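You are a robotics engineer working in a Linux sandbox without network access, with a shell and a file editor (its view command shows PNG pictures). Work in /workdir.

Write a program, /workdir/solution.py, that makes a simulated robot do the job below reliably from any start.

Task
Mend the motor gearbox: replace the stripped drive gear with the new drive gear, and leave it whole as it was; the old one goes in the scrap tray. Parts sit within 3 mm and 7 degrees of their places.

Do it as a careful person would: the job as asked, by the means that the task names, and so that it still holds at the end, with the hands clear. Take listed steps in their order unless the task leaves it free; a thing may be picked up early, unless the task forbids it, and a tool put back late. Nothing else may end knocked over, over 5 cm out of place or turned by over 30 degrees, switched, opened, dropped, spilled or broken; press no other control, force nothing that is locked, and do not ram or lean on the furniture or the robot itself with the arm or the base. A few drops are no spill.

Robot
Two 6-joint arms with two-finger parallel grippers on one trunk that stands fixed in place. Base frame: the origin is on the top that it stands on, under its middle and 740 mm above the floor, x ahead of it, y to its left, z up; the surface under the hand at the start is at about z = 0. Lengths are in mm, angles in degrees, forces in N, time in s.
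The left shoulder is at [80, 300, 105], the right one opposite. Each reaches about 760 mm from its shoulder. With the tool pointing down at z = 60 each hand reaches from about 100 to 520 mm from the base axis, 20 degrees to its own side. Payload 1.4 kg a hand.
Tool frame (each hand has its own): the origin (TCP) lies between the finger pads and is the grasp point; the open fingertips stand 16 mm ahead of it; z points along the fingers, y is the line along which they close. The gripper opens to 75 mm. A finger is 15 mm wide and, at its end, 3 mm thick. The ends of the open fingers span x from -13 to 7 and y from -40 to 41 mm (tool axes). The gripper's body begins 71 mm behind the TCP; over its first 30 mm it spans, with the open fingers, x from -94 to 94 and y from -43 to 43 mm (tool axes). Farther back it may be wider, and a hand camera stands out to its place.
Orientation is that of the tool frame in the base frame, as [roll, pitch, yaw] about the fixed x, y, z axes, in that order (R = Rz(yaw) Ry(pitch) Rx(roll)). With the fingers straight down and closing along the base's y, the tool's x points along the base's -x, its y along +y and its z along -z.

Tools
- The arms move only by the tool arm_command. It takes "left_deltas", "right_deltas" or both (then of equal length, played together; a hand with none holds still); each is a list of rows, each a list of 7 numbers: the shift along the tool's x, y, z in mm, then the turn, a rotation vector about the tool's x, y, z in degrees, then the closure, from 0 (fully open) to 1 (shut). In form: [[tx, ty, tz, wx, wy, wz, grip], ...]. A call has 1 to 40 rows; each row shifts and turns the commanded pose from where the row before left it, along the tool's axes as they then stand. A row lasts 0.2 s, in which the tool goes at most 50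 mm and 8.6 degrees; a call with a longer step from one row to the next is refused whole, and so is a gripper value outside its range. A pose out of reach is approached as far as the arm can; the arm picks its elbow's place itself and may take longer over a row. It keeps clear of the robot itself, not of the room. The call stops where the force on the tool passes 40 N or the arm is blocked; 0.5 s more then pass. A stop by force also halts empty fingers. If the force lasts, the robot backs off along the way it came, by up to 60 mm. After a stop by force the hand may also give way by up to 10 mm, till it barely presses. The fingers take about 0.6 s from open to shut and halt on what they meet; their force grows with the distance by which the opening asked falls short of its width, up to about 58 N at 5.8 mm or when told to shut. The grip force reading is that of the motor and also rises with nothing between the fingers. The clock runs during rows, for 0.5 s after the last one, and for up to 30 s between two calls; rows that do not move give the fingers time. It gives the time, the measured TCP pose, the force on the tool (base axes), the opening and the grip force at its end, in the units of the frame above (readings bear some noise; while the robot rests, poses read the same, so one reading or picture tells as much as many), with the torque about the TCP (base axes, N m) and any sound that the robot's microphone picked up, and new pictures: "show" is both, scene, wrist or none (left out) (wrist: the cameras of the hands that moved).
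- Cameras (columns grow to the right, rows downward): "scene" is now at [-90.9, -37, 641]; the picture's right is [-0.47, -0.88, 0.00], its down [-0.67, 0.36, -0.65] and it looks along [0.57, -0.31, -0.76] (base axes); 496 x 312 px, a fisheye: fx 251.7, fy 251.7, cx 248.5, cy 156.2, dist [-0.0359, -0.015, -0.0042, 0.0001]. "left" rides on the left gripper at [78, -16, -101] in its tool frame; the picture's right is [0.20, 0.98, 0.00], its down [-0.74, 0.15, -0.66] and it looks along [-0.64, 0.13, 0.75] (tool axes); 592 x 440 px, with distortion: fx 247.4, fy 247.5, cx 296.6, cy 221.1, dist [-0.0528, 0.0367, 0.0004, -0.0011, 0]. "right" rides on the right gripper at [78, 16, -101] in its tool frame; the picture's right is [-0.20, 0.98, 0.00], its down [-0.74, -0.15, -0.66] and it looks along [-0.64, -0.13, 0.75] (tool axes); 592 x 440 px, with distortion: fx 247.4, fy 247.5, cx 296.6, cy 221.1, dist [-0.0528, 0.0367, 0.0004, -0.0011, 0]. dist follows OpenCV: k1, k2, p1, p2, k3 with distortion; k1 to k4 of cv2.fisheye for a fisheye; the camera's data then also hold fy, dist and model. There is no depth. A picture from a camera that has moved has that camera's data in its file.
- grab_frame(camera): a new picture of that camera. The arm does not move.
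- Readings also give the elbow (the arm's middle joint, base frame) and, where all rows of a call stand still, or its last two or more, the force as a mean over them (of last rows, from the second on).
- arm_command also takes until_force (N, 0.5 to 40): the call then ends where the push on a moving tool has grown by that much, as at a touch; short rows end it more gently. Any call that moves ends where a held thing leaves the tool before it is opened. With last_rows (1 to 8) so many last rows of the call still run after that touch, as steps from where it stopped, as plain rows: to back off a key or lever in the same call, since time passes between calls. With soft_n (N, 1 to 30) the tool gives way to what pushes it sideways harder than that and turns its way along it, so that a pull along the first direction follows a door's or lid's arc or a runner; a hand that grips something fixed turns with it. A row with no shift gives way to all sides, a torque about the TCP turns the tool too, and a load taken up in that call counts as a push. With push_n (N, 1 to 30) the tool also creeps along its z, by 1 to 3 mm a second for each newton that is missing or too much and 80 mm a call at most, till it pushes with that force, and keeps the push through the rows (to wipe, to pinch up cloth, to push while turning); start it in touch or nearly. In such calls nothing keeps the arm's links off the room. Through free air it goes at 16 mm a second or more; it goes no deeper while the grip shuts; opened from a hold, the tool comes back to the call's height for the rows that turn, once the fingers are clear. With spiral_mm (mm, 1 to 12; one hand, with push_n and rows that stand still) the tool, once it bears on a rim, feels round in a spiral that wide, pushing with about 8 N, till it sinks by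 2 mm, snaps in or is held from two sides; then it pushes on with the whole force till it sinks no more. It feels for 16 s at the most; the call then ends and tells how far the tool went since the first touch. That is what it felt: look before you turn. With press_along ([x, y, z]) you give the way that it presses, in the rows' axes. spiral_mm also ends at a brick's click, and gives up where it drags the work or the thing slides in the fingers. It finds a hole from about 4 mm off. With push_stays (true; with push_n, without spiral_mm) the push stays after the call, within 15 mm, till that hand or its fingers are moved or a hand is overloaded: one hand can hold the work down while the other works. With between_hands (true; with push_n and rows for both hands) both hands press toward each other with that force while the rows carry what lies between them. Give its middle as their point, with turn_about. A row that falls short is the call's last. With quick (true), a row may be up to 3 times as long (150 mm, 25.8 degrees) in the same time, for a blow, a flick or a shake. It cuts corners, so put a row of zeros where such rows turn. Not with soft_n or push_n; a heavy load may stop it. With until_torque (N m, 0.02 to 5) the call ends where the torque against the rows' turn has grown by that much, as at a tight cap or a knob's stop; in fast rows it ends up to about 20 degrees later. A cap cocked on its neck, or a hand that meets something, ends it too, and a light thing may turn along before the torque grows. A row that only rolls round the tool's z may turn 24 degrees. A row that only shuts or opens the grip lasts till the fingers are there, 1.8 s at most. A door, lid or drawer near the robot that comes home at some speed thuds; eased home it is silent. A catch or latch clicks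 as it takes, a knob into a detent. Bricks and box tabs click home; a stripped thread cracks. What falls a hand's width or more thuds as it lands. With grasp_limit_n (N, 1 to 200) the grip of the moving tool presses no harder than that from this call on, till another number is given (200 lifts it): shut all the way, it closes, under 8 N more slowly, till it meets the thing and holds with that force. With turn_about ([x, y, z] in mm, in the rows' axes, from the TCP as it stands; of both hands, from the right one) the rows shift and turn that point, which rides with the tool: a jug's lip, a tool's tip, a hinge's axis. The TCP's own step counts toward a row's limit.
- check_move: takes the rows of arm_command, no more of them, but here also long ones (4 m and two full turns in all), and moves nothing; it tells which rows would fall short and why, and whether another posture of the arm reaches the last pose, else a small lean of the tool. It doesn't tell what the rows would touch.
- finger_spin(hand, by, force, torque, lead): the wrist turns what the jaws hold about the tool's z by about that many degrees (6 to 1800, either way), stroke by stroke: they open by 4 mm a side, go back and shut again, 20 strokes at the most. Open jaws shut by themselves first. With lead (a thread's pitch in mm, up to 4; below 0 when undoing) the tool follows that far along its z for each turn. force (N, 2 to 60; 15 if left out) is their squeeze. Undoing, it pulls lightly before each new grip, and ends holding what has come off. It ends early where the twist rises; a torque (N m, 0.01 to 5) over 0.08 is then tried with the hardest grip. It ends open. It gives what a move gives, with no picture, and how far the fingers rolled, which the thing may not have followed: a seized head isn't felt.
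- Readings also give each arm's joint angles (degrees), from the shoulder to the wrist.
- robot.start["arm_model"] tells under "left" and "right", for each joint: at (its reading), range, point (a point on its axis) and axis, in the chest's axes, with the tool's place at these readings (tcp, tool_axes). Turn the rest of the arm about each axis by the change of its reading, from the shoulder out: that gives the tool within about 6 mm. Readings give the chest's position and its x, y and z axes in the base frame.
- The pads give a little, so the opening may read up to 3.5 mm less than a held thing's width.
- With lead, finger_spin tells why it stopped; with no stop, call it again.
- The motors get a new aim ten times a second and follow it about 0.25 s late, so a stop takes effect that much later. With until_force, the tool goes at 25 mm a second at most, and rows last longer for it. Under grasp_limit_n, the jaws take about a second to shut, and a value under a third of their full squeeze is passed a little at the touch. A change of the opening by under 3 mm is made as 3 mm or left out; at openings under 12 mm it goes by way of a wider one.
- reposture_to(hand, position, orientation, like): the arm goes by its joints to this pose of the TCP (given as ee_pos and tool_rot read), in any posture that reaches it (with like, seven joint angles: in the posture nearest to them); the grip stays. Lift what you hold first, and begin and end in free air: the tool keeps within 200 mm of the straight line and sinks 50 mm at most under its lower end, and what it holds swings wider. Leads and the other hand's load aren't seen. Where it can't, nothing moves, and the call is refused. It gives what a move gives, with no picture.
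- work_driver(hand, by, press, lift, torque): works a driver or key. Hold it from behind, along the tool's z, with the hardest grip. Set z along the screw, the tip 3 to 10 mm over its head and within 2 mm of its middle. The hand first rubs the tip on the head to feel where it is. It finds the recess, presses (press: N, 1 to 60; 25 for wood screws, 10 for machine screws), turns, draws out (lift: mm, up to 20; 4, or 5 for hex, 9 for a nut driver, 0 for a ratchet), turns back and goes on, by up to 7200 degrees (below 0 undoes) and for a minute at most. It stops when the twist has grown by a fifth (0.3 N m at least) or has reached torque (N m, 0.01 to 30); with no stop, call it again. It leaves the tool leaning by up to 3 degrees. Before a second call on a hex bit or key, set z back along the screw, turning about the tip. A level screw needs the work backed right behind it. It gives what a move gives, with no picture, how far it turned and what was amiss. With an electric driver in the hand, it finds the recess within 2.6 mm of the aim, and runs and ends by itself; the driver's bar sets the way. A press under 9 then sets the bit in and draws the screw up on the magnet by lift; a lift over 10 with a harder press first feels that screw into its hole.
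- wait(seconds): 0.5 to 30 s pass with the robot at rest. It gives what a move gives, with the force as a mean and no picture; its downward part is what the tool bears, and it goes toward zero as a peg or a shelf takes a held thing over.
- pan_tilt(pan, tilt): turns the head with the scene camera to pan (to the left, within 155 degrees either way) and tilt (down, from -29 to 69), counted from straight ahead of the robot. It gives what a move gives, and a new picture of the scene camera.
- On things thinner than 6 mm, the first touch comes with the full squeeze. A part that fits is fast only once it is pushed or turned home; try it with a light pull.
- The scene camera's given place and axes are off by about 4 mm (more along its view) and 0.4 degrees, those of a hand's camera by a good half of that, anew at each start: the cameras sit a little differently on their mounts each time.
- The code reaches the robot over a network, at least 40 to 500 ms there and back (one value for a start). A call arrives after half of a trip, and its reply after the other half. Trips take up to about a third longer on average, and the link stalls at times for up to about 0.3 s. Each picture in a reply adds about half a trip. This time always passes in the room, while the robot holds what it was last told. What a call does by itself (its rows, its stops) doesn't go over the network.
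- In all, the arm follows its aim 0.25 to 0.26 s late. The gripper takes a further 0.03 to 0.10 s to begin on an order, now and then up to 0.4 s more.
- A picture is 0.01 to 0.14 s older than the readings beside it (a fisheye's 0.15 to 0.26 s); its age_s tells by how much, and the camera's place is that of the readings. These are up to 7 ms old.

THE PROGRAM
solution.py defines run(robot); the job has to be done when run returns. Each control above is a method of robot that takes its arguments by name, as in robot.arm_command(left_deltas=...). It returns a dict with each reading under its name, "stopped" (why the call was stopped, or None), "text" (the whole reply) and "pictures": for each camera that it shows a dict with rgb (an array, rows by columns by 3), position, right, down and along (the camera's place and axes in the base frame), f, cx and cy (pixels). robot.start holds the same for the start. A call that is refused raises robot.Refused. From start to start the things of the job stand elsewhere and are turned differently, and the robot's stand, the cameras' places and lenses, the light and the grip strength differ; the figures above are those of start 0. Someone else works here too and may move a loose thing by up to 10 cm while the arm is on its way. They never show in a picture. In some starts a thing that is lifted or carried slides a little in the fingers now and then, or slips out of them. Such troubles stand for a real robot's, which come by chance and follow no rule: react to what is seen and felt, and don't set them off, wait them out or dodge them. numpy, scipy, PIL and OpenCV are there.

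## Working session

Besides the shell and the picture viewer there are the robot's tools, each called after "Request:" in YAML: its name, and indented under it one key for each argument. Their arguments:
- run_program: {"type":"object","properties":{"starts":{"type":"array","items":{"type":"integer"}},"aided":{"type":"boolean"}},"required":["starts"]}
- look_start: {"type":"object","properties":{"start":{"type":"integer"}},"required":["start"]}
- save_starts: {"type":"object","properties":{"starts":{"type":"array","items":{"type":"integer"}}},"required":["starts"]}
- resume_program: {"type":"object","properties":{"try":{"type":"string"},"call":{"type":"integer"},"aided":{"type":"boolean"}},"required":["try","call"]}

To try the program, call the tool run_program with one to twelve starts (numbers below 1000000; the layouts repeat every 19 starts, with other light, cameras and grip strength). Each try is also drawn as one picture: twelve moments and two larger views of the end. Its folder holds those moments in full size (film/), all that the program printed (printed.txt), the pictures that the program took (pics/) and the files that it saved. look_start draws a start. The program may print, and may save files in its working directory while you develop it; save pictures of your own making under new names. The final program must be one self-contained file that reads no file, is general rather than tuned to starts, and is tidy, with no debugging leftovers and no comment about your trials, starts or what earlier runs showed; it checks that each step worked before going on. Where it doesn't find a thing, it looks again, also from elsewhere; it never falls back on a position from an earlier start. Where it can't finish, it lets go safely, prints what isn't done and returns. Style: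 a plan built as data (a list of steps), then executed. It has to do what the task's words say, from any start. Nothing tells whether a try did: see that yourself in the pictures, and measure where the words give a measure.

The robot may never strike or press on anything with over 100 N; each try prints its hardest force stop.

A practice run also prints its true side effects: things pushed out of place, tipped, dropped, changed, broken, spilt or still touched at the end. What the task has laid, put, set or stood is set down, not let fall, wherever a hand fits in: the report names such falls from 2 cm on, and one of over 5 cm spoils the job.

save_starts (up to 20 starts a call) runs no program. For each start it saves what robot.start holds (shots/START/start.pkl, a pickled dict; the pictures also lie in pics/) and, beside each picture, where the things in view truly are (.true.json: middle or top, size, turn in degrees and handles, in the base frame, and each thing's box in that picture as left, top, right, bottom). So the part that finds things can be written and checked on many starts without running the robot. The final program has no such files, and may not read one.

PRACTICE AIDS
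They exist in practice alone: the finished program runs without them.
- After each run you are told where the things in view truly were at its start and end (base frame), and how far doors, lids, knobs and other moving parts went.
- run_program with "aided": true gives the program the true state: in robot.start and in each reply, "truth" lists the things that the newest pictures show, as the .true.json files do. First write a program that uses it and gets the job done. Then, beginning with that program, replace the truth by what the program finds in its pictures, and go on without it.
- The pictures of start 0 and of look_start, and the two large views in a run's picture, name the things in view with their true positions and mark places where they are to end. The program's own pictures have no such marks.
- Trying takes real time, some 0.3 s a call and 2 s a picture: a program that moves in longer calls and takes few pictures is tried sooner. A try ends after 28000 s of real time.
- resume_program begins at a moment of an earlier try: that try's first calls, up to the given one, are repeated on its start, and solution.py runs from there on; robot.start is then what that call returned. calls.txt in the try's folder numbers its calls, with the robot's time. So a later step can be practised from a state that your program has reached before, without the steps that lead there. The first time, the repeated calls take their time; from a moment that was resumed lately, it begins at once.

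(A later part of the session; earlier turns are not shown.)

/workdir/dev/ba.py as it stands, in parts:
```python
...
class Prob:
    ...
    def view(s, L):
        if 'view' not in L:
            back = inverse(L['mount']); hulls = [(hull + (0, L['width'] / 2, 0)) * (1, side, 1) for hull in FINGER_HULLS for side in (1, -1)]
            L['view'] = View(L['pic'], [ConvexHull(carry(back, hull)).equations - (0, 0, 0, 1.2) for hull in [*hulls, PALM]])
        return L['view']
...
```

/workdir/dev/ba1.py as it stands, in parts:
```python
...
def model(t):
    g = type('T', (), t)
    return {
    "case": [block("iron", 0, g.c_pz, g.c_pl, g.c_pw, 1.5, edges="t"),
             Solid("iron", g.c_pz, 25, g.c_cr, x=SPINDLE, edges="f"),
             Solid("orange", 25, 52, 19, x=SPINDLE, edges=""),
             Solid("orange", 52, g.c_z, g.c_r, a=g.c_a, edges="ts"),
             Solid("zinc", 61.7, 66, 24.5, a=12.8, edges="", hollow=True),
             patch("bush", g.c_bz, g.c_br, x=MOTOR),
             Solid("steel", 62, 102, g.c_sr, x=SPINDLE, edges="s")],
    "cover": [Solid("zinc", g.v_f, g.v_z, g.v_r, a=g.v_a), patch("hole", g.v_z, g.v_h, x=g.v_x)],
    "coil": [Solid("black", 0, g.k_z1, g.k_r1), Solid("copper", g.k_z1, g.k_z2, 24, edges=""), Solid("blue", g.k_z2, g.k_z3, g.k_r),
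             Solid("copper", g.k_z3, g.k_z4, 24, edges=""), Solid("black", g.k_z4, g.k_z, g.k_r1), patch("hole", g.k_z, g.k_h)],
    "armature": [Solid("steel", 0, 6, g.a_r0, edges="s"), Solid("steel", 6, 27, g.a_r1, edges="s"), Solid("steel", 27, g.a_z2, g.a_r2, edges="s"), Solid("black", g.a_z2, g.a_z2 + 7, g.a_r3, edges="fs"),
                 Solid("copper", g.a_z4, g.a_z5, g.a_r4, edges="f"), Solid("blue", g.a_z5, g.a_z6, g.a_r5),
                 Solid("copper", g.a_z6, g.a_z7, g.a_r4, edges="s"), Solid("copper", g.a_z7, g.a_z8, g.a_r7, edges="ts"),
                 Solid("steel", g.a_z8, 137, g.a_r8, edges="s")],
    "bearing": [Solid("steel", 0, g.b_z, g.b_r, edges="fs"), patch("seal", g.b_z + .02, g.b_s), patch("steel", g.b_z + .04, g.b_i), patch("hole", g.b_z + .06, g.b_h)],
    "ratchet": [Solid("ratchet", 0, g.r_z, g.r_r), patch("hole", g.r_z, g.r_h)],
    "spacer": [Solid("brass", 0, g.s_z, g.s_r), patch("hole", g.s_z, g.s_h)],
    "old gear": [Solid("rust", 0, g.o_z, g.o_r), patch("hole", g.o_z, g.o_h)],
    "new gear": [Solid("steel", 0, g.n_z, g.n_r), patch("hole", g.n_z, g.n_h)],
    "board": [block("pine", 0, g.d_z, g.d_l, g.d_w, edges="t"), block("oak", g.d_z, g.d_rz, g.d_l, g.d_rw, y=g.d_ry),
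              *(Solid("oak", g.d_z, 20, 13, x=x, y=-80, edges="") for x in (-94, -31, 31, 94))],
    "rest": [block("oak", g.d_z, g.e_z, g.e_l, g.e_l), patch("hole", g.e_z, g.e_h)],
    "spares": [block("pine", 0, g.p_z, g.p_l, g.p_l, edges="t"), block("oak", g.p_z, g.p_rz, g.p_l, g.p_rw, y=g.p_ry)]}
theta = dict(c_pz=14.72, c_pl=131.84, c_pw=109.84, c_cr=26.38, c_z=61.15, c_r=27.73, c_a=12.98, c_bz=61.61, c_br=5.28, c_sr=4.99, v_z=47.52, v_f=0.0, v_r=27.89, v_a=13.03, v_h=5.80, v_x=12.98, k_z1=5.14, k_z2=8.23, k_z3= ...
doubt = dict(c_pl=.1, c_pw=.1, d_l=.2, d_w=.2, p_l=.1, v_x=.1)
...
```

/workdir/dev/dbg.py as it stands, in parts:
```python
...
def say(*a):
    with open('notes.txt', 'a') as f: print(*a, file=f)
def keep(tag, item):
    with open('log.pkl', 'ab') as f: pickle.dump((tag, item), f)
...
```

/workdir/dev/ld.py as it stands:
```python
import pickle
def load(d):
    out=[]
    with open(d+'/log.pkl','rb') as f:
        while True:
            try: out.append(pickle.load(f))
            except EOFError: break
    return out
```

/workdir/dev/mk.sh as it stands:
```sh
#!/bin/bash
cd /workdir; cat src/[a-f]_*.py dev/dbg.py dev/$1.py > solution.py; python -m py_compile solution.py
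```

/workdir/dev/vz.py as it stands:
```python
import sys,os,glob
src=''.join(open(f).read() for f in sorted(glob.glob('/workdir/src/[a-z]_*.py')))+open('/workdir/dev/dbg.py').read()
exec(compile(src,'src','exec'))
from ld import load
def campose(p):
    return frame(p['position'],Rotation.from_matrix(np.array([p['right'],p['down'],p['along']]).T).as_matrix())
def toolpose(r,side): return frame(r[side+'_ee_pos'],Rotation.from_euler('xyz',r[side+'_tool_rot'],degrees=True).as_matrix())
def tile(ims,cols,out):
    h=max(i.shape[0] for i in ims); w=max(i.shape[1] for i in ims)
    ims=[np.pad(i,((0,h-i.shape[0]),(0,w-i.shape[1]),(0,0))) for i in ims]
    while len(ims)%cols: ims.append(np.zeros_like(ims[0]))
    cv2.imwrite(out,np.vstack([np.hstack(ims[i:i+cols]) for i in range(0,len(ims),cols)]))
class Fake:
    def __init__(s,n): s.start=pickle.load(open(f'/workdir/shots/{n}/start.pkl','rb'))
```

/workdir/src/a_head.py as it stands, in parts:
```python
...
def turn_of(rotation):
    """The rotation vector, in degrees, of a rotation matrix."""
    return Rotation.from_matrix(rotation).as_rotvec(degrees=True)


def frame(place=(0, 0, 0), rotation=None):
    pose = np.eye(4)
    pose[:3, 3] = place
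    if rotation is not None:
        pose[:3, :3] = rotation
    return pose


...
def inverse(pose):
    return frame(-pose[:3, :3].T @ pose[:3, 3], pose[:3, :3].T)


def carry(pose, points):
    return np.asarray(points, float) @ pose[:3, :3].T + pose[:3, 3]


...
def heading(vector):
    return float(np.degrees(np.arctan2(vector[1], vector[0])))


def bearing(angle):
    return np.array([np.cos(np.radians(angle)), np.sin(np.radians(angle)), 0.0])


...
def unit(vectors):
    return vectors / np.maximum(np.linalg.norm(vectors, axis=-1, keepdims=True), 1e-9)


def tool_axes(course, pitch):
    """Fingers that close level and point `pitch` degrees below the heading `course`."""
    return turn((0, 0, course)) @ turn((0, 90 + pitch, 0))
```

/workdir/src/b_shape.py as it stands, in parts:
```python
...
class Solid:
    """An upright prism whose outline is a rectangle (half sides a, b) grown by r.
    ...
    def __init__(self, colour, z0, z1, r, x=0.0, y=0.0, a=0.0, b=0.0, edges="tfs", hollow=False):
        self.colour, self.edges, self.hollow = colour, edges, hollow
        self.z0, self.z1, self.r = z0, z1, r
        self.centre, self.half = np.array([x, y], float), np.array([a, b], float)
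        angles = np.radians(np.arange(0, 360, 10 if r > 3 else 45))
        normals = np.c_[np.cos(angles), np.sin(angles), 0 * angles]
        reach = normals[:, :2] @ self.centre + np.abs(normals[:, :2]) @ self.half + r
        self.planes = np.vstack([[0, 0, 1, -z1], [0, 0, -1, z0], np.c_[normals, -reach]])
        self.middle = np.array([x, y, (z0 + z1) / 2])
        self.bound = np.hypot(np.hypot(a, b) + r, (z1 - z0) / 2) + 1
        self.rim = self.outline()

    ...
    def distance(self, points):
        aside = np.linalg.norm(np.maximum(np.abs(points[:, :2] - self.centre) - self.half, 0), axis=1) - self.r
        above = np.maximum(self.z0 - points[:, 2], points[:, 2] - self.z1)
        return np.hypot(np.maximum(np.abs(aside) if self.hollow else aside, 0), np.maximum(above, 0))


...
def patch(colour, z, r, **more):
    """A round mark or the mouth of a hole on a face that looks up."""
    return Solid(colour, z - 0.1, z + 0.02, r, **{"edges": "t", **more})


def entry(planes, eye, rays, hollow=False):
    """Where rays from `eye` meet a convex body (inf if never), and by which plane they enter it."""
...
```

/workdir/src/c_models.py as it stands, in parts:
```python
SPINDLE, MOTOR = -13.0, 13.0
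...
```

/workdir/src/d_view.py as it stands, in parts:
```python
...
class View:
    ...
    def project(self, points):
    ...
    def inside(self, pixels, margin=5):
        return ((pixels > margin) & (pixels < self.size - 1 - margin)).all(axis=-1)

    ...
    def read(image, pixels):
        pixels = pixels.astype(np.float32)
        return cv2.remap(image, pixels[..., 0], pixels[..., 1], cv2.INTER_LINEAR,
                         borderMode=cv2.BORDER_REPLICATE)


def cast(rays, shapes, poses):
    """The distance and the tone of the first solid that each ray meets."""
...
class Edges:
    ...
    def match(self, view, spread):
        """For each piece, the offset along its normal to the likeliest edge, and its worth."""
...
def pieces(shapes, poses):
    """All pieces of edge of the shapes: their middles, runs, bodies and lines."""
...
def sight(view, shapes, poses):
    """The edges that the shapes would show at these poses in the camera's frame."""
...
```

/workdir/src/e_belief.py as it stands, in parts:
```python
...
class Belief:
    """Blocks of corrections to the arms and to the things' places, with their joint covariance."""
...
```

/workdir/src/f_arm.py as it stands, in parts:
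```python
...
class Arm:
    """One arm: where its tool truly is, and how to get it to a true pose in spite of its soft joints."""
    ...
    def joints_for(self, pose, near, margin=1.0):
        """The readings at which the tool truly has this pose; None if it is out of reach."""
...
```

```bash
cd /workdir && python - <<'E'
import re
tag=None
for l in open('runs/006_start5/notes.txt'):
    m=re.match(r'LOOK (\d+) (.*?) q',l)
    if m: n,tag=m.groups()
    if 'servo err' in l and int(n)<92: print(n,tag[:10].ljust(10),l.strip()[10:].replace('servo','|')[:150])
E
```

```text
1 board      [ 0.82 -0.04 -1.2   0.05  0.13 -0.28] | [ 0.21  0.45  0.52  0.36  0.29  0.3  -0.1  -0.17 -0.03  0.12 -0.03  0.08  0.  ]
2 over       [-0.88  0.51  0.83  0.01 -0.26 -0.12] | [ 0.2   0.44  0.51  0.37  0.29  0.29 -0.17  0.11 -0.1   0.05 -0.04  0.12  0.  ]
4 over coil  [-0.87  0.22 -0.38  0.45  0.08 -0.13] | [ 0.14  0.4   0.52  0.38  0.28  0.23 -0.2  -0.13  0.06 -0.32 -0.08  0.08  0.  ]
5 at coil    [-0.18  0.05 -0.73 -0.09 -0.23  0.09] | [ 0.15  0.39  0.5   0.37  0.29  0.23 -0.22  0.01 -0.27 -0.02 -0.18  0.08  0.  ]
6 settle     [-0.13  0.18 -0.17 -0.17  0.17  0.04] | [ 0.14  0.39  0.51  0.36  0.28  0.23 -0.18  0.02 -0.29 -0.03 -0.11  0.07  0.  ]
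8 lifting    [ 0.94 -1.23  1.52 -0.33  0.01  0.25] | [ 0.14  0.38  0.49  0.36  0.29  0.23 -0.18 -0.06  0.07 -0.09 -0.1   0.05  4.1 ]
9 lifted     [ 0.53 -0.39  0.18 -0.23 -0.11  0.22] | [ 0.14  0.38  0.49  0.36  0.28  0.24 -0.18 -0.03 -0.05  0.03 -0.1  -0.05  4.04]
10 over       [-1.47 -0.34  1.15 -0.2  -0.03  0.25] | [ 0.14  0.39  0.49  0.39  0.3   0.23 -0.16  0.12 -0.04 -0.33 -0.08 -0.09  4.02]
11 hover      [-0.12  0.17 -0.5   0.33 -0.06 -0.18] | [ 0.14  0.39  0.48  0.38  0.28  0.23 -0.18  0.18 -0.27 -0.06 -0.13 -0.07  4.  ]
12 settle     [-0.87 -0.66 -1.43 -0.13  0.23  0.04] | [ 0.14  0.39  0.5   0.38  0.28  0.23 -0.18  0.14 -0.35 -0.08 -0.13 -0.08  4.  ]
13 settle     [ 0.85  0.44  0.96  0.09 -0.22  0.07] | [ 0.14  0.39  0.49  0.38  0.28  0.23 -0.18  0.14 -0.32 -0.08 -0.13 -0.08  4.  ]
14 settle     [-0.52 -0.99 -0.52  0.    0.28 -0.15] | [ 0.14  0.39  0.49  0.36  0.28  0.23 -0.19  0.14 -0.32 -0.18 -0.14 -0.07  3.99]
15 down       [-0.52 -0.08 -0.73 -0.07  0.04 -0.01] | [ 0.14  0.39  0.49  0.36  0.28  0.23 -0.19  0.14 -0.32 -0.18 -0.14 -0.07  3.99]
17 left       [ 3.17  0.86  0.73  0.23 -0.25 -0.03] | [ 0.14  0.43  0.49  0.37  0.28  0.22 -0.21 -0.08 -0.07  0.04 -0.15 -0.08  0.  ]
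18 survey     [ 1.84 -0.03  0.4  -0.33 -0.25 -0.23] | [ 0.15  0.43  0.49  0.37  0.24  0.21  0.11 -0.07 -0.13  0.27  0.09  0.12  0.  ]
19 survey     [-1.42 -0.42 -1.64 -0.    0.14  0.05] | [ 0.15  0.43  0.47  0.37  0.23  0.2  -0.1  -0.06 -0.34  0.28 -0.05 -0.09  0.  ]
20 survey     [0.41 0.3  1.19 0.03 0.18 0.29] | [ 0.15  0.43  0.45  0.37  0.23  0.2  -0.09 -0.24 -0.01  0.01 -0.07 -0.12  0.  ]
21 survey     [-0.57 -0.61  0.02 -0.13 -0.11 -0.3 ] | [ 0.15  0.43  0.46  0.37  0.23  0.21 -0.13 -0.14 -0.11  0.1  -0.02  0.07  0.  ]
22 over armat [ 0.09  0.46  0.43  0.05 -0.01  0.45] | [ 0.15  0.43  0.46  0.37  0.23  0.21 -0.12 -0.12  0.02  0.03 -0.04  0.04  0.  ]
23 at armatur [-0.26  0.37 -0.95  0.21  0.27  0.09] | [ 0.15  0.45  0.46  0.38  0.24  0.21 -0.12 -0.23  0.11 -0.14 -0.09  0.02  0.  ]
24 settle     [ 0.22 -0.01 -0.58 -0.09 -0.1   0.  ] | [ 0.15  0.44  0.46  0.37  0.24  0.21 -0.12 -0.19 -0.01  0.01 -0.09  0.02  0.  ]
26 lifting    [-0.51  1.08 -1.57  0.06  0.32 -0.01] | [ 0.15  0.44  0.46  0.37  0.24  0.21 -0.11 -0.17 -0.17  0.01 -0.08  0.03  2.63]
27 lifted     [-0.64 -0.13 -1.19 -0.21  0.04  0.17] | [ 0.14  0.45  0.47  0.37  0.24  0.2  -0.15 -0.07 -0.61  0.2  -0.06 -0.09  2.5 ]
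28 over       [-1.32 -0.21  0.38 -0.12  0.19 -0.19] | [ 0.14  0.45  0.48  0.4   0.24  0.18 -0.09  0.04 -0.47 -0.07 -0.04  0.04  2.59]
29 hover      [0.18 0.95 1.06 0.07 0.1  0.18] | [ 0.14  0.45  0.48  0.4   0.24  0.18 -0.09 -0.05 -0.19 -0.26 -0.07  0.04  2.62]
30 settle     [-0.38  0.34 -0.07  0.26  0.2   0.15] | [ 0.13  0.46  0.48  0.4   0.23  0.18 -0.2  -0.07 -0.15 -0.32 -0.09  0.04  2.63]
31 settle     [ 0.35 -0.01 -0.81 -0.09  0.08 -0.14] | [ 0.13  0.46  0.48  0.4   0.22  0.18 -0.19 -0.12 -0.18 -0.28  0.01  0.08  2.62]
32 settle     [-0.24  0.29 -0.54  0.21  0.11  0.11] | [ 0.12  0.46  0.48  0.4   0.21  0.18 -0.24 -0.12 -0.23 -0.28 -0.1   0.04  2.62]
33 in         [ 0.08  0.36  1.37  0.04 -0.04  0.15] | [ 0.12  0.46  0.48  0.4   0.21  0.18 -0.24 -0.13 -0.06 -0.42 -0.13  0.    2.63]
34 down       [ 2.2   1.55  9.31  0.63 -1.85  0.15] | [ 0.12  0.46  0.48  0.4   0.21  0.18 -0.24 -0.13 -0.06 -0.42 -0.13  0.    2.63]
36 left       [ 2.85  0.73 -0.54  0.26 -0.76  0.02] | [ 0.12  0.47  0.5   0.44  0.21  0.18 -0.25 -0.02 -0.46  0.48 -0.12 -0.01  0.  ]
37 survey     [-0.69 -0.38  2.93 -0.26 -0.36 -0.05] | [ 0.12  0.46  0.51  0.45  0.21  0.18 -0.43  0.2  -0.29  0.32 -0.1  -0.1   0.  ]
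38 survey     [ 0.83  1.14 -2.58  0.24  0.71  0.23] | [ 0.12  0.43  0.51  0.45  0.22  0.19 -0.05 -0.04 -0.24  0.28  0.22  0.14  0.  ]
39 survey     [-0.61  0.1  -0.23  0.34  0.16  0.15] | [ 0.13  0.43  0.51  0.44  0.23  0.19 -0.14 -0.1  -0.18  0.15  0.02  0.05  0.  ]
40 survey     [-0.07 -0.13  0.61  0.06 -0.1   0.12] | [ 0.12  0.43  0.51  0.44  0.22  0.19 -0.22 -0.07 -0.1   0.11 -0.24  0.01  0.  ]
41 over cover [ 1.01 -0.17  0.12 -0.02  0.17  0.14] | [ 0.13  0.42  0.51  0.44  0.22  0.19 -0.16 -0.31  0.28 -0.1  -0.24  0.03  0.  ]
42 at cover   [-1.77 -1.11 -1.86 -0.15  0.15 -0.23] | [ 0.12  0.42  0.49  0.42  0.21  0.19 -0.21 -0.3  -0.06  0.33 -0.18  0.01  0.  ]
43 settle     [-1.12  0.89  0.55  0.14  0.21  0.25] | [ 0.12  0.42  0.49  0.41  0.21  0.19 -0.2  -0.25 -0.05  0.19 -0.19 -0.    0.  ]
44 settle     [ 1.37 -1.14  0.63 -0.18 -0.19  0.05] | [ 0.12  0.42  0.49  0.41  0.21  0.19 -0.2  -0.3  -0.04  0.24 -0.19 -0.03  0.  ]
45 settle     [-2.06  1.32 -1.08  0.21  0.41 -0.06] | [ 0.12  0.42  0.48  0.41  0.21  0.19 -0.2  -0.27 -0.19  0.23 -0.18 -0.03  0.  ]
47 lifting    [-0.25  0.03  0.67 -0.01 -0.07 -0.05] | [ 0.12  0.41  0.48  0.41  0.21  0.19 -0.2  -0.23 -0.18  0.25 -0.19 -0.03  1.42]
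48 lifted     [-0.21  0.2   1.3  -0.09 -0.02 -0.02] | [ 0.12  0.42  0.48  0.41  0.21  0.19 -0.2  -0.2  -0.07  0.17 -0.19 -0.02  1.37]
49 over       [-1.13 -2.56  0.15 -0.32 -0.34  0.08] | [ 0.12  0.42  0.47  0.4   0.21  0.19 -0.12  0.25 -0.46  0.36 -0.09 -0.08  1.34]
50 hover      [-0.13  0.48  0.   -0.22  0.02  0.04] | [ 0.12  0.42  0.47  0.4   0.22  0.19 -0.1   0.14 -0.35  0.26  0.09 -0.08  1.35]
51 down       [-0.18  1.32 -0.18  0.49  0.41  0.19] | [ 0.12  0.42  0.47  0.4   0.22  0.19 -0.1   0.14 -0.35  0.26  0.09 -0.08  1.35]
53 left       [ 0.18 -0.07  0.69  0.05  0.25  0.03] | [ 0.12  0.43  0.47  0.4   0.22  0.19 -0.11  0.05 -0.19  0.07  0.08 -0.08  0.  ]
54 survey     [ 0.82  0.24  1.19  0.04 -0.38  0.12] | [ 0.12  0.43  0.47  0.39  0.22  0.19 -0.06  0.07 -0.15  0.12  0.05 -0.12  0.  ]
55 survey     [ 0.33 -0.59 -1.35  0.08  0.33 -0.24] | [ 0.12  0.41  0.47  0.39  0.22  0.2   0.18 -0.1  -0.14  0.24  0.32  0.22  0.  ]
56 survey     [-0.71 -0.93 -0.27  0.55 -0.03  0.38] | [ 0.14  0.41  0.47  0.39  0.24  0.21 -0.29 -0.12 -0.15  0.27 -0.22 -0.3   0.  ]
57 survey     [ 0.16  1.11 -1.02 -0.    0.02 -0.04] | [ 0.15  0.41  0.47  0.39  0.24  0.22 -0.09  0.   -0.34  0.37 -0.19 -0.    0.  ]
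58 over beari [ 0.29  0.53  0.78 -0.19  0.03  0.3 ] | [ 0.14  0.41  0.47  0.39  0.24  0.22  0.02  0.1  -0.24  0.28 -0.18 -0.01  0.  ]
59 at bearing [-0.67 -0.03 -0.48  0.11  0.1  -0.26] | [ 0.14  0.41  0.47  0.39  0.24  0.21  0.02  0.1  -0.29  0.27 -0.19  0.09  0.  ]
61 lifting    [-0.86 -0.4  -0.05  0.13  0.05 -0.01] | [ 0.14  0.41  0.47  0.39  0.24  0.21  0.01  0.1  -0.29  0.22 -0.19  0.09  0.2 ]
62 lifted     [-0.03 -1.06  0.09 -0.35  0.07  0.04] | [ 0.14  0.41  0.47  0.39  0.23  0.21  0.03  0.1  -0.27  0.27 -0.06  0.05  0.2 ]
63 over       [ 0.63 -1.46 -0.19 -0.14 -0.03 -0.06] | [ 0.14  0.41  0.47  0.39  0.23  0.22 -0.01 -0.03 -0.15  0.37 -0.01 -0.02  0.2 ]
64 hover      [-0.07  0.43 -0.75 -0.09  0.11  0.17] | [ 0.14  0.41  0.47  0.39  0.23  0.22  0.05 -0.11 -0.16  0.42  0.02 -0.07  0.2 ]
65 settle     [-1.54 -0.04 -0.62 -0.06  0.29  0.01] | [ 0.14  0.41  0.48  0.39  0.23  0.22  0.05 -0.1  -0.23  0.36  0.03 -0.07  0.2 ]
66 settle     [ 0.08 -0.52  0.08 -0.06 -0.11 -0.07] | [ 0.14  0.41  0.48  0.39  0.23  0.22  0.05 -0.07 -0.26  0.4   0.03 -0.07  0.2 ]
67 down       [-0.67 -0.54 -0.73 -0.01  0.04 -0.1 ] | [ 0.14  0.41  0.48  0.39  0.23  0.22  0.05 -0.07 -0.26  0.4   0.03 -0.07  0.2 ]
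69 left       [-1.37  0.29 -0.12  0.02  0.2   0.08] | [ 0.14  0.41  0.48  0.39  0.23  0.22  0.05 -0.03 -0.32  0.29  0.03 -0.08  0.  ]
70 survey     [-0.19 -0.06  0.64 -0.18 -0.2  -0.03] | [ 0.14  0.41  0.48  0.38  0.23  0.22 -0.03  0.09 -0.36  0.36  0.04 -0.08  0.  ]
71 survey     [ 0.02 -2.03 -1.3   0.24  0.57 -0.2 ] | [ 0.14  0.38  0.48  0.39  0.23  0.22 -0.12 -0.33  0.05  0.18  0.2  -0.06  0.  ]
72 survey     [-0.09  0.57 -0.93  0.35 -0.23  0.42] | [ 0.14  0.38  0.49  0.39  0.24  0.22 -0.27 -0.21 -0.21  0.43 -0.25 -0.35  0.  ]
73 survey     [-0.75  1.07  0.35 -0.1   0.04 -0.3 ] | [ 0.14  0.38  0.49  0.39  0.24  0.23 -0.11 -0.01 -0.27  0.34 -0.02  0.1   0.  ]
74 over ratch [0.56 0.75 0.32 0.   0.16 0.33] | [ 0.14  0.38  0.49  0.39  0.24  0.23  0.   -0.11 -0.06  0.15 -0.02  0.09  0.  ]
75 at ratchet [ 0.22 -1.15 -0.16  0.05  0.04  0.04] | [ 0.13  0.38  0.49  0.39  0.24  0.23 -0.08 -0.12  0.12  0.13 -0.02  0.08  0.  ]
77 lifting    [-0.28  0.12 -1.13  0.05  0.09 -0.01] | [ 0.13  0.38  0.5   0.39  0.24  0.23 -0.08 -0.14  0.01  0.2  -0.02  0.08  0.41]
78 lifted     [-0.34 -0.16 -2.28  0.07  0.07 -0.03] | [ 0.13  0.38  0.5   0.4   0.24  0.23 -0.08 -0.14 -0.25  0.44 -0.02  0.07  0.41]
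79 over       [-1.36 -1.24 -2.41 -0.06  0.35 -0.29] | [ 0.13  0.38  0.5   0.39  0.24  0.23 -0.23 -0.29 -0.52  0.63 -0.02  0.06  0.41]
80 hover      [ 1.11  0.58  0.62  0.2  -0.05  0.09] | [ 0.13  0.38  0.5   0.39  0.24  0.23 -0.23 -0.37 -0.34  0.58 -0.08  0.06  0.41]
81 settle     [ 0.02 -0.73 -0.04  0.08  0.19 -0.03] | [ 0.13  0.38  0.5   0.39  0.24  0.23 -0.25 -0.46 -0.27  0.58 -0.09  0.05  0.41]
82 down       [-0.95  0.78 -0.29 -0.01  0.15 -0.1 ] | [ 0.13  0.38  0.5   0.39  0.24  0.23 -0.25 -0.46 -0.27  0.58 -0.09  0.05  0.41]
84 left       [-0.25  0.17  0.96 -0.12  0.15 -0.02] | [ 0.13  0.38  0.49  0.39  0.24  0.23 -0.24 -0.48 -0.11  0.35 -0.07  0.05  0.  ]
85 over space [-1.45 -0.8   2.98 -0.23 -0.38 -0.09] | [ 0.13  0.39  0.49  0.39  0.24  0.23 -0.29 -0.08 -0.08  0.27 -0.02 -0.06  0.  ]
86 at spacer  [-0.84  1.25 -0.49  0.42  0.33  0.  ] | [ 0.13  0.39  0.49  0.39  0.24  0.23 -0.31 -0.17  0.02 -0.02 -0.09 -0.05  0.  ]
87 settle     [-1.22  0.77 -0.03  0.03  0.13  0.13] | [ 0.13  0.38  0.49  0.39  0.24  0.23 -0.31 -0.08 -0.1  -0.06 -0.09 -0.06  0.  ]
88 settle     [ 0.51  0.45 -0.32 -0.16 -0.1  -0.17] | [ 0.13  0.38  0.5   0.39  0.24  0.23 -0.3  -0.04 -0.19  0.05 -0.08  0.09  0.  ]
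90 lifting    [-0.05  0.17  1.04  0.1   0.17  0.  ] | [ 0.13  0.39  0.49  0.38  0.24  0.23 -0.3  -0.1   0.05 -0.22 -0.08  0.09  0.15]
91 lifted     [ 1.31  0.23 -1.49 -0.2  -0.14  0.19] | [ 0.13  0.39  0.49  0.39  0.24  0.23 -0.28 -0.1  -0.13  0.09 -0.08  0.09  0.15]
```

```bash
cd /workdir && python - <<'E'
s=open('src/b_shape.py').read()
s=s.replace("reach = normals[:, :2] @ self.centre + np.abs(normals[:, :2]) @ self.half + r\n","reach = normals[:, :2] @ self.centre + np.abs(normals[:, :2]) @ self.half + r - 0.25\n")
open('src/b_shape.py','w').write(s)
s=open('dev/ba1.py').read()
s=s.replace('Solid("blue", g.k_z2, g.k_z3, g.k_r),','Solid("black", g.k_z2, g.k_z3, g.k_r1, edges="tf"), Solid("blue", 10.5, 41.5, g.k_r, edges="s"),')
s=s.replace('Solid("steel", 0, 6, g.a_r0, edges="s")','Solid("steel", 0, 6, 2.4, edges="")')
s=s.replace('Solid("steel", 62, 102, g.c_sr, x=SPINDLE, edges="s")]','Solid("steel", 62, 68, g.c_hr, x=SPINDLE, edges="t"), Solid("steel", 68, 101.5, g.c_sr, x=SPINDLE, edges="s")]').replace('c_sr=4.99,','c_sr=4.99, c_hr=7.5,').replace('k_r=26.6','k_r=27')
s=s.replace('Solid("ratchet", 0, g.r_z, g.r_r), patch("hole", g.r_z, g.r_h)','Solid("ratchet", 0, g.r_z, g.r_r), patch("blue", g.r_z + .02, g.r_i), patch("hole", g.r_z + .04, g.r_h, edges="")').replace('r_h=5.3,','r_h=5.3, r_i=9,')
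open('dev/ba1.py','w').write(s)
E
export OMP_NUM_THREADS=1; time python dev/ba1.py | head -2
```

```text
c_pz=14.76, c_pl=131.70, c_pw=109.70, c_cr=26.26, c_z=61.50, c_r=27.92, c_a=13.29, c_bz=61.61, c_br=5.28, c_sr=5.03, c_hr=8.81(±0.3), v_z=47.36, v_f=0.01, v_r=28.19, v_a=12.96, v_h=5.82, v_x=12.95, k_z1=5.10, k_z2=8.46, k_z3=44.01, k_z4=47.52, k_z=51.99, k_r1=25.82, k_r=27.43, k_h=19.56, a_r0=2.43(±1.5), a_r1=3.83, a_r2=4.88, a_z2=54.22(±0.2), a_r3=16.92, a_z4=65.30(±0.2), a_r4=15.05, a_z5=71.35(±0.2), a_z6=104.53(±0.2), a_r5=17.42, a_z7=112.00(±1.5), a_z8=125.10(±0.2), a_r7=10.86, a_r8=3.88, b_z=7.82, b_r=12.46, b_s=11.02, b_i=7.43, b_h=5.29, r_z=7.49, r_r=16.14, r_h=5.30(±1.5), r_i=8.75, s_z=7.18, s_r=10.13, s_h=5.94, o_z=10.02, o_r=21.66, o_h=5.47, n_z=10.10, n_r=21.44, n_h=5.05, d_z=8.97, d_l=270.26(±0.2), d_w=230.07(±0.2), d_rz=24.37, d_rw=7.66, d_ry=111.22, e_z=64.47, e_l=29.32, e_h=5.65, p_z=8.88(±0.2), p_l=90.04, p_rz=24.39(±0.2), p_rw=7.57, p_ry=41.30
{'board': np.float64(0.98), 'rest': np.float64(0.88), 'case': np.float64(0.78), 'spares': np.float64(0.97), 'cover': np.float64(0.72), 'coil': np.float64(0.81), 'armature': np.float64(0.74), 'new gear': np.float64(0.68), 'old gear': np.float64(0.59), 'ratchet': np.float64(0.88), 'bearing': np.float64(0.76), 'spacer': np.float64(0.74)}
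real	1m18.575s
user	1m17.728s
sys	0m0.794s
```

View /tmp/d.jpg

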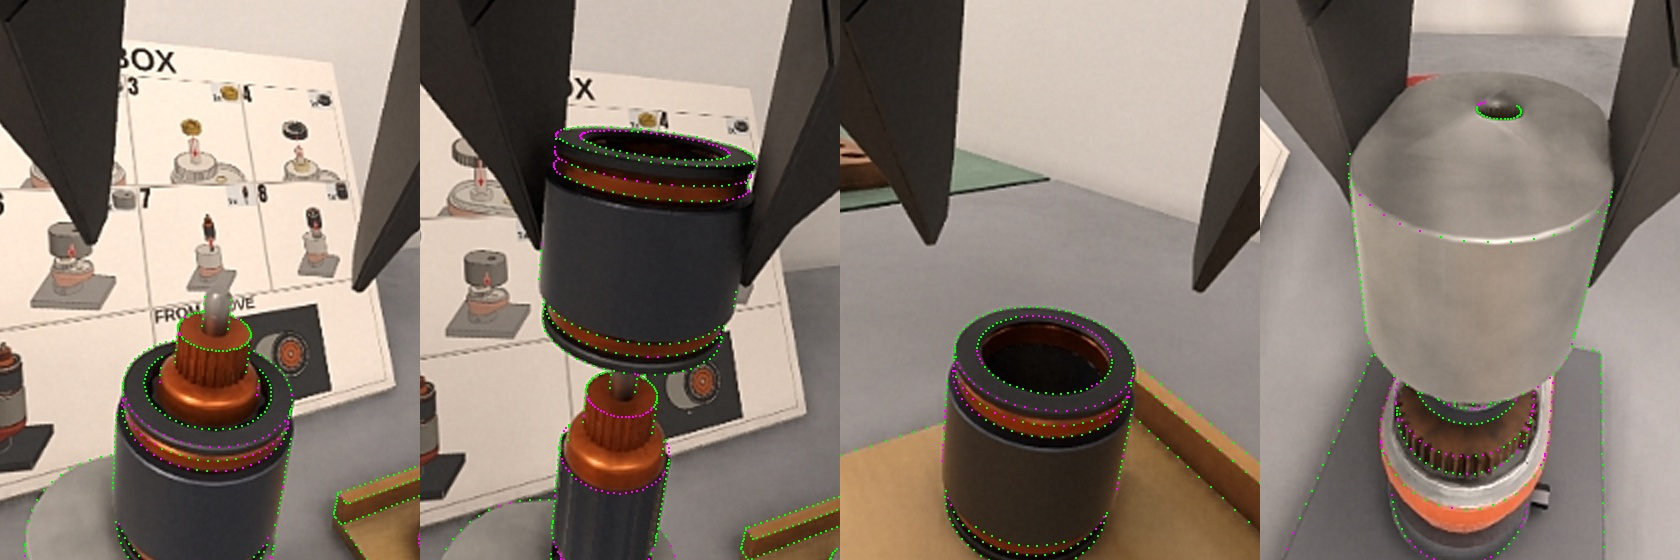

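```bash
cd /workdir && cat > dev/t.py <<'E'
from ba1 import *
L=[e for t,e in load('/workdir/runs/006_start5') if t=='look' and e['n']==48][0]
S=model(theta); P=[inverse(L['eye'])@L['things']['cover'][0]]; shapes=[S['cover']]
v=Prob.view(None,L)
points,runs,body,line=pieces(shapes,P)
print(np.bincount(line))
rays,d=unit(points),np.linalg.norm(points,axis=1)
c=cast(rays,shapes,P)[0]
for l in (0,1):
    m=line==l
    print(l,(c-d)[m].round(1)); print(v.inside(v.project(points))[m]*1)
    for pl in v.blinds: print((entry(pl,np.zeros(3),rays)[0]>d)[m]*1)
e=sight(v,shapes,P); print(np.bincount(e.line))
E
python dev/t.py
```

```text
[58 58 23 23 40]
0 [inf inf inf inf inf inf inf inf inf inf inf inf inf inf inf inf inf inf inf inf inf inf 0.6 0.3 0.4 0.3 0.3 0.2 0.1 0.1 0.2 0.2 0.3 0.2 0.2 0.3 0.6 1.1 inf inf inf inf inf inf inf inf inf inf inf
 inf inf inf inf inf inf inf inf inf]
[1 1 1 1 1 1 1 1 1 1 1 1 1 1 1 1 1 1 1 1 1 1 1 1 1 1 1 1 1 1 1 1 1 1 1 1 1 1 1 1 1 1 1 1 1 1 1 1 1 1 1 1 1 1 1 1 1 1]
[1 1 1 1 1 1 1 1 1 1 1 1 1 1 1 1 1 1 1 1 1 1 1 1 1 1 1 1 1 1 1 1 1 1 1 1 1 1 1 1 1 1 1 1 1 1 1 1 1 1 1 1 1 1 1 1 1 1]
[1 1 1 1 1 1 1 1 1 1 1 1 1 1 1 1 1 1 1 1 1 1 1 1 1 1 1 1 1 1 1 1 1 1 1 1 1 1 1 1 1 1 1 1 1 1 1 1 1 1 1 1 1 1 1 1 1 1]
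[1 1 1 1 1 1 1 1 1 0 0 0 0 0 0 0 0 0 0 1 1 1 1 1 1 1 1 1 1 1 1 1 1 1 1 1 1 1 1 1 1 1 1 1 1 1 1 1 1 1 1 1 1 1 1 1 1 1]
[1 1 1 1 1 1 1 1 1 1 1 1 1 1 1 1 1 1 1 1 1 1 1 1 1 1 1 1 1 1 1 1 1 1 1 1 1 1 1 0 0 0 0 0 0 0 0 0 0 1 1 1 1 1 1 1 1 1]
[0 0 0 0 0 0 0 0 0 1 1 1 1 1 1 1 1 1 1 1 1 1 1 1 1 1 1 1 1 1 1 1 1 1 1 1 1 1 1 1 1 1 1 1 1 1 1 1 0 0 0 0 0 0 0 0 0 0]
1 [-83.  -83.  -82.8 -82.4 -81.8 -81.1 -80.3 -79.3 -78.2 -77.  -73.6 -68.9 -64.4 -59.6 -54.3 -48.7 -42.9 -35.7 -27.8 -17.5  -4.2   inf   inf   inf   inf   inf   inf   inf   inf   inf   inf   inf   inf
   inf   inf   inf   inf   inf   inf   inf -15.7 -24.1 -31.  -36.9 -42.6 -48.  -53.3 -58.5 -63.9 -69.6 -75.2 -78.6 -79.7 -80.6 -81.4 -82.1 -82.6 -82.9]
[1 1 1 1 1 1 1 1 1 1 1 1 1 1 1 1 1 1 1 1 1 1 1 1 1 1 1 1 1 1 1 1 1 1 1 1 1 1 1 1 1 1 1 1 1 1 1 1 1 1 1 1 1 1 1 1 1 1]
[1 1 1 1 1 1 1 1 1 1 1 1 1 1 1 1 1 1 1 1 1 1 1 1 1 1 1 1 1 1 1 1 1 1 1 1 1 1 1 1 1 1 1 1 1 1 1 1 1 1 1 1 1 1 1 1 1 1]
[1 1 1 1 1 1 1 1 1 1 1 1 1 1 1 1 1 1 1 1 1 1 1 1 1 1 1 1 1 1 1 1 1 1 1 1 1 1 1 1 1 1 1 1 0 0 0 1 1 1 1 1 1 1 1 1 1 1]
[1 1 1 1 1 1 1 1 1 1 1 1 1 1 1 1 1 1 1 1 1 1 1 1 1 1 1 1 1 1 1 1 1 1 1 1 1 1 1 1 1 1 1 1 1 1 1 1 1 1 1 1 1 1 1 1 1 1]
[1 1 1 1 1 1 1 1 1 1 1 1 1 1 1 1 1 1 1 1 1 1 1 1 1 1 1 1 1 1 1 1 1 1 1 1 1 1 1 1 1 1 1 1 1 1 1 1 1 1 1 1 1 1 1 1 1 1]
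[1 1 1 1 1 1 1 1 1 1 1 1 1 1 1 1 1 1 1 1 1 1 1 1 1 1 1 1 1 1 1 1 1 1 1 1 1 1 1 1 1 1 1 1 1 1 1 1 1 1 1 1 1 1 1 1 1 1]
[20 19 23 23 36]
```

```bash
cd /workdir && grep -n -B3 -A8 check_move dev/e[1-4].py | head -60; cat > dev/e6.py <<'E'
def run(robot):
    b = Belief(); L = Arm(robot, 'left', b); rng = np.random.default_rng(1); out = []
    say(robot.start['arm_model']['left'])
    for i in range(3000):
        h, r, z = rng.uniform(-100, 60), rng.uniform(110, 270), rng.choice([rng.uniform(15, 40), rng.uniform(15, 230)])
        p, c = rng.uniform(50, 90), rng.choice([0, rng.uniform(-100, 100)])
        g = frame(np.r_[L.points[0, :2], z] + r * bearing(h), tool_axes(h + c, p))
        v = frame(np.r_[L.points[0, :2], z] + 310 * bearing(h), tool_axes(h + c, p))
        j = L.joints_for(v, L.joints + np.r_[-h * L.axes[0, 2] * -1, 0, 0, 0, 0, 0], 3)
        if j is None: continue
        j = L.joints_for(g, j, 3)
        if j is None: continue
        rows = []; a = L.reading
        for t in (v, g):
            s = inverse(a) @ t; a = t; rows.append([*s[:3, 3].tolist(), *turn_of(s[:3, :3]).tolist(), 0.4])
        t = robot.check_move(left_deltas=rows)['text']
        out.append((h, r, z, p, c, j, g, t))
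        if len(out) >= 450: break
    keep('probe', out); print(len(out), out[0][-1], out[1][-1])
E
dev/mk.sh e6
```

```text
dev/e3.py-49-                r0=min(rs[-1],380)
dev/e3.py-50-                rows=L.rows(np.array([60+r0,300,z]),toolR(0,pitch),1000,1000); rows+=L.rows(np.array([60+100,300,z]),toolR(0,pitch),10,1000)
dev/e3.py-51-                L.p,L.R=p,R
dev/e3.py:52:                t=robot.check_move(left_deltas=rows)
dev/e3.py-53-                print('CHECK',pitch,z,r0,rs[0],t['text'][:260].replace('\n',' | '))
```

Request:
run_program:
  starts: [5]
  aided: true

```text
start 5: the program ran to its end; ended at 183 s after 450 calls; force stops 0; side effects: none; picture: runs/007_start5/film.png
truly, at the start (base frame, mm): drill gear case middle [340.0, 111.0, 51.0], turned -107.0 degrees; drive gear middle [331.0, -65.0, 22.0], turned -93.0 degrees; armature middle [336.0, 99.0, 125.0], turned -107.0 degrees; field coil middle [336.0, 99.0, 136.0], turned -107.0 degrees; gear cover middle [340.0, 111.0, 86.0], turned -107.0 degrees; scrap top [318.0, -229.0, 4.0], turned -80.0 degrees; scrap tray middle [318.0, -229.0, 14.0], turned -80.0 degrees; strip-down board middle [280.0, 402.0, 33.0], turned -105.0 degrees; spares board middle [336.0, -65.0, 13.0], turned -93.0 degrees; gearbox leaflet middle [561.0, 51.0, 133.0], turned -90.0 degrees
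truly, at the end (base frame, mm): drill gear case middle [340.0, 111.0, 51.0], turned -107.0 degrees; drive gear middle [331.0, -65.0, 22.0], turned -93.0 degrees; armature middle [336.0, 99.0, 125.0], turned -107.0 degrees; field coil middle [336.0, 99.0, 136.0], turned -107.0 degrees; gear cover middle [340.0, 111.0, 86.0], turned -107.0 degrees; scrap top [318.0, -229.0, 4.0], turned -80.0 degrees; scrap tray middle [318.0, -229.0, 14.0], turned -80.0 degrees; strip-down board middle [280.0, 402.0, 33.0], turned -105.0 degrees; spares board middle [336.0, -65.0, 13.0], turned -93.0 degrees; gearbox leaflet middle [561.0, 51.0, 133.0], turned -90.0 degrees
450 every row is in reach every row is in reach
```

```bash
cd /workdir && head -c 1500 runs/007_start5/notes.txt; cat > dev/t.py <<'E'
from vz import *
D=load('/workdir/runs/007_start5')[0][1]
import collections
print(collections.Counter(re.sub(r'[\d.]+','#',d[-1])[:110] for d in D))
A=Arm(Fake(5),'left',Belief())
rows=[]
for h,r,z,p,c,j,g,t in D:
    cam=carry(g,A.mount[:3,3]); rr=np.linalg.norm(cam[:2]-A.points[0,:2])
    rows.append((rr,cam[2],heading(cam[:2]-A.points[0,:2]),r,z,p,c,h,'body' in t,'in reach' in t))
R=np.array(rows,float)
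bad=R[R[:,8]>0]; ok=R[R[:,9]>0]
print('bad, far'); print(bad[np.argsort(-bad[:,0])][:28].round())
print('ok, near'); print(ok[np.argsort(ok[:,0])][:25].round())
E
python dev/t.py
```

```text
{'at': [0.41, 25.29, 0.0, 76.06, 79.51, 89.73, 0.51], 'range': [[-148.0, 173.0], [-88.0, 118.0], [0.0, 0.0], [2.0, 175.0], [-88.0, 88.0], [2.0, 178.0], [-118.0, 118.0]], 'point': [[60.0, 300.0, -40.9], [80.0, 299.8, 0.0], [80.0, 299.8, 0.0], [192.8, 299.0, 238.7], [444.8, 297.3, 249.4], [483.2, 297.0, 174.8], [443.1, 297.1, 140.1]], 'axis': [[0.0, 0.0, -1.0], [0.0071, 1.0, 0.0], [0.0, 0.0, 0.0], [0.0071, 1.0, 0.0], [0.0071, 1.0, 0.0], [0.9999, -0.0071, -0.0149], [0.015, 0.0046, 0.9999]], 'slides': [False, False, False, False, False, False, False], 'tcp': [397.2, 296.4, 9.8], 'tool_axes': [[-0.9999, -0.0019, 0.015], [-0.002, 1.0, -0.0046], [-0.015, -0.0046, -0.9999]]}
Counter({'every row is in reach': 287, "left hand would fall short: row # (row #: the arm would meet the robot's body; short by # mm and # degrees; no": 113, "left hand would fall short: row #, # (row #: the arm would meet the robot's body; short by # mm and # degrees;": 46, 'left hand would fall short: row #, # (row #: joint # at its end (# is at the shoulder); short by # mm and # de': 2, "left hand would fall short: row # (row #: the arm would meet the robot's body; short by # mm and # degrees; an": 2})
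bad, far
[[ 275.   79. -125.  220.   37.   58.   96. -100.    1.    0.]
 [ 254.   71. -119.  228.   28.   58.   80.  -91.    1.    0.]
 [ 252.   88. -102.  204.   38.   61.   92.  -74.    1.    0.]
 [ 242.   96. -100.  232.   22.   74.   74.  -75.    1.    0.]
 [ 230.   69.  -63.  241.   39.   52.  -77.  -94.    1.    0.]
 [ 222.  113. -115.  233.   39.   74.   63.  -88.    1.    0.]
 [ 215.   68. -128.  189.   28.   56.   77.  -94.    1.    0.]
 [ 214.   55. -120.  227.   16.   56.   60.  -88.    1.    0.]
 [ 205.   72.  -99.  163.   18.   64.   85.  -65.    1.    0.]
 [ 192.  207. -113.  224.  110.   88.   46.  -92.    1.    0.]
 [ 176.  108. -100.  263.   16.   84.    0.  -94.    1.    0.]
 [ 171.  129.  -93.  259.   39.   84.    0.  -88.    1.    0.]
 [ 162.   79.   24.  116.   18.   67.  -99.  -20.    1.    0.]
 [ 160.  113.  -49.  171.   22.   84.  -78.  -80.    1.    0.]
 [ 159.   83.  -55.  223.   20.   68.  -50.  -83.    1.    0.]
 [ 153.  129.  -97.  256.   57.   73.    0.  -91.    1.    0.]
 [ 143.   81.  -77.  251.   22.   66.  -21.  -87.    1.    0.]
 [ 142.   59.  -18.  127.   18.   57.  -78.  -71.    1.    0.]
 [ 139.  115.  -97.  235.   34.   78.    0.  -91.    1.    0.]
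 [ 138.  157.  -81.  213.   66.   84.  -36.  -98.    1.    0.]
 [ 135.  129. -114.  201.   46.   79.   26.  -89.    1.    0.]
 [ 130.  117. -106.  125.   32.   80.   61.  -63.    1.    0.]
 [ 129.  118. -112.  167.   20.   88.   37.  -84.    1.    0.]
 [ 124.  163.  -84.  206.   68.   87.  -23.  -92.    1.    0.]
 [ 119.  130.  -64.  188.   44.   81.  -41.  -88.    1.    0.]
 [ 118.   72.   -7.  143.   24.   61.  -60.  -60.    1.    0.]
 [ 117.  127.  -66.  113.   47.   77.   57.  -15.    1.    0.]
 [ 116.  147.   30.  124.   82.   69.  -67.  -25.    1.    0.]]
ok, near
[[  16.  242.  -79.  119.  199.   58.    0.   12.    0.    1.]
 [  16.  199.  -36.  123.  170.   51.    0.   53.    0.    1.]
 [  21.  209.   -1.  135.  173.   55.    0.   48.    0.    1.]
 [  25.  206.  -12.  123.  133.   73.    0.   27.    0.    1.]
 [  26.  183.  117.  119.  136.   60.  -20.   34.    0.    1.]
 [  27.  231. -174.  121.  194.   55.    5.  -88.    0.    1.]
 [  37.  271.   -2.  149.  221.   62.    0.   24.    0.    1.]
 [  39.  268. -105.  145.  204.   69.    0.  -81.    0.    1.]
 [  39.  282. -105.  148.  224.   65.    0.  -81.    0.    1.]
 [  39.  184.   73.  135.  105.   76.  -18.   49.    0.    1.]
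 [  41.  209. -109.  160.  175.   53.    0.  -87.    0.    1.]
 [  46.  183.    1.  131.  103.   77.    7.   39.    0.    1.]
 [  47.  234.   18.  159.  180.   63.    0.   38.    0.    1.]
 [  50.  175.    8.  147.  119.   64.    8.   49.    0.    1.]
 [  50.  172.   11.  162.  118.   64.    0.   29.    0.    1.]
 [  53.  170.   17.  165.  117.   63.    0.   35.    0.    1.]
 [  53.  241.   20.  169.  198.   58.    0.   38.    0.    1.]
 [  54.  184.    8.  162.  122.   67.    0.   25.    0.    1.]
 [  56.  215.  -83.  157.  143.   73.    0.  -67.    0.    1.]
 [  56.  287.  -32.  161.  220.   70.    0.  -16.    0.    1.]
 [  60.  199.  -31.  173.  146.   63.    0.  -16.    0.    1.]
 [  61.  221.  -14.  155.  175.   59.   14.   31.    0.    1.]
 [  63.  158.    5.  167.  119.   56.   10.   41.    0.    1.]
 [  64.  234.   43.  159.  153.   78.    0.   57.    0.    1.]
 [  64.  204.   70.  123.  110.   86.  -40.   29.    0.    1.]]
```

```bash
cd /workdir && cat > dev/t.py <<'E'
from vz import *
from scipy.optimize import differential_evolution
D=load('/workdir/runs/007_start5')[0][1]
A=Arm(Fake(5),'left',Belief())
D=[d for d in D if 'body' in d[-1] or 'in reach' in d[-1]]
bad=np.array(['body' in d[-1] for d in D])
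pts=np.array([(78,-16,-99.5,26),(0,0,0,25),(-44,0,-86,50),(-44,0,-130,40),(-44,0,-175,40),(-20,40,-45,20),(-20,-40,-45,20)])
W=np.array([carry(d[6],pts[:,:3]) for d in D])
def dist(x):
    s=[Solid('iron',0,x[0],x[1],x=x[2],y=300),Solid('iron',0,x[3],1,x=0,a=x[4],b=330),Solid('iron',0,700,x[5],x=x[6])]
    P=W.reshape(-1,3)
    return (np.min([o.distance(P) for o in s],axis=0).reshape(len(W),-1)-pts[:,3]).min(1)
def f(x):
    d=dist(x); return (np.clip(d[bad]+1,0,15).sum()*3+np.clip(1-d[~bad],0,15).sum())
r=differential_evolution(f,[(60,200),(30,100),(30,80),(10,200),(10,110),(10,140),(-100,30)],seed=0,maxiter=40,popsize=10)
print(r.x,r.fun); d=dist(r.x)
print('bad but clear',np.sort(d[bad])[::-1][:20].round()); print('ok but hit',np.sort(d[~bad])[:30].round())
for i in np.argsort(-np.where(bad,d,-99))[:10]: print(d[i].round(),np.round(D[i][:5]),W[i,0].round(),W[i,1].round(),D[i][-1][28:140])
E
python dev/t.py
```

```text
[149.54  59.97  68.5   92.19  48.48  83.38 -76.8 ] 316.97831098312633
bad but clear [24.  8.  6.  4.  3.  2. -1. -1. -1. -5. -5. -5. -5. -6. -7. -7. -7. -8. -9. -9.]
ok but hit [-26. -26. -20. -18. -13. -13. -12. -10.  -8.  -7.  -6.  -6.  -5.  -5.  -5.  -4.  -3.  -3.  -3.  -2.  -2.  -1.  -1.  -1.  -0.   1.   1.   2.   2.   3.]
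24.0 [-60. 143.  24.  61. -60.] [177. 286.  72.] [133. 177.  24.] row 2 (row 2: the arm would meet the robot's body; short by 14.0 mm and 0.0 degrees; no clear posture reaches th
8.0 [-36. 124. 118.  69.   0.] [ 64. 278. 183.] [161. 228. 118.] row 2 (row 2: the arm would meet the robot's body; short by 10.0 mm and 0.0 degrees; no clear posture reaches th
6.0 [ 32. 123.  24.  64.  47.] [158. 250.  80.] [164. 365.  24.] row 2 (row 2: the arm would meet the robot's body; short by 6.0 mm and 0.0 degrees; no clear posture reaches the
4.0 [-71. 127.  18.  57. -78.] [195. 256.  59.] [101. 180.  18.] row 2 (row 2: the arm would meet the robot's body; short by 34.0 mm and 0.0 degrees; no clear posture reaches th
3.0 [-25. 124.  82.  69. -67.] [161. 357. 147.] [173. 248.  82.] row 2 (row 2: the arm would meet the robot's body; short by 5.0 mm and 0.0 degrees; no clear posture reaches the
2.0 [-15. 113.  47.  77.  57.] [109. 193. 127.] [170. 272.  47.] row 2 (row 2: the arm would meet the robot's body; short by 15.0 mm and 0.0 degrees; no clear posture reaches th
-1.0 [-63. 125.  32.  80.  61.] [ 23. 175. 117.] [118. 189.  32.] row 2 (row 2: the arm would meet the robot's body; short by 4.0 mm and 0.0 degrees; no clear posture reaches the
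-1.0 [-70. 218.  29.  56.   2.] [ 74. 200.  69.] [134.  95.  29.] row 2 (row 2: the arm would meet the robot's body; short by 21.0 mm and 0.0 degrees; no clear posture reaches th
-1.0 [-96. 186. 139.  54.   0.] [ 38. 237. 173.] [ 42. 114. 139.] row 1, 2 (row 1: the arm would meet the robot's body; short by 29.0 mm and 6.0 degrees; another posture of the a
-5.0 [ 17. 112.  72.  90. -30.] [ 87. 335. 171.] [167. 332.  72.] row 2 (row 2: the arm would meet the robot's body; short by 20.0 mm and 0.0 degrees; no clear posture reaches th
```

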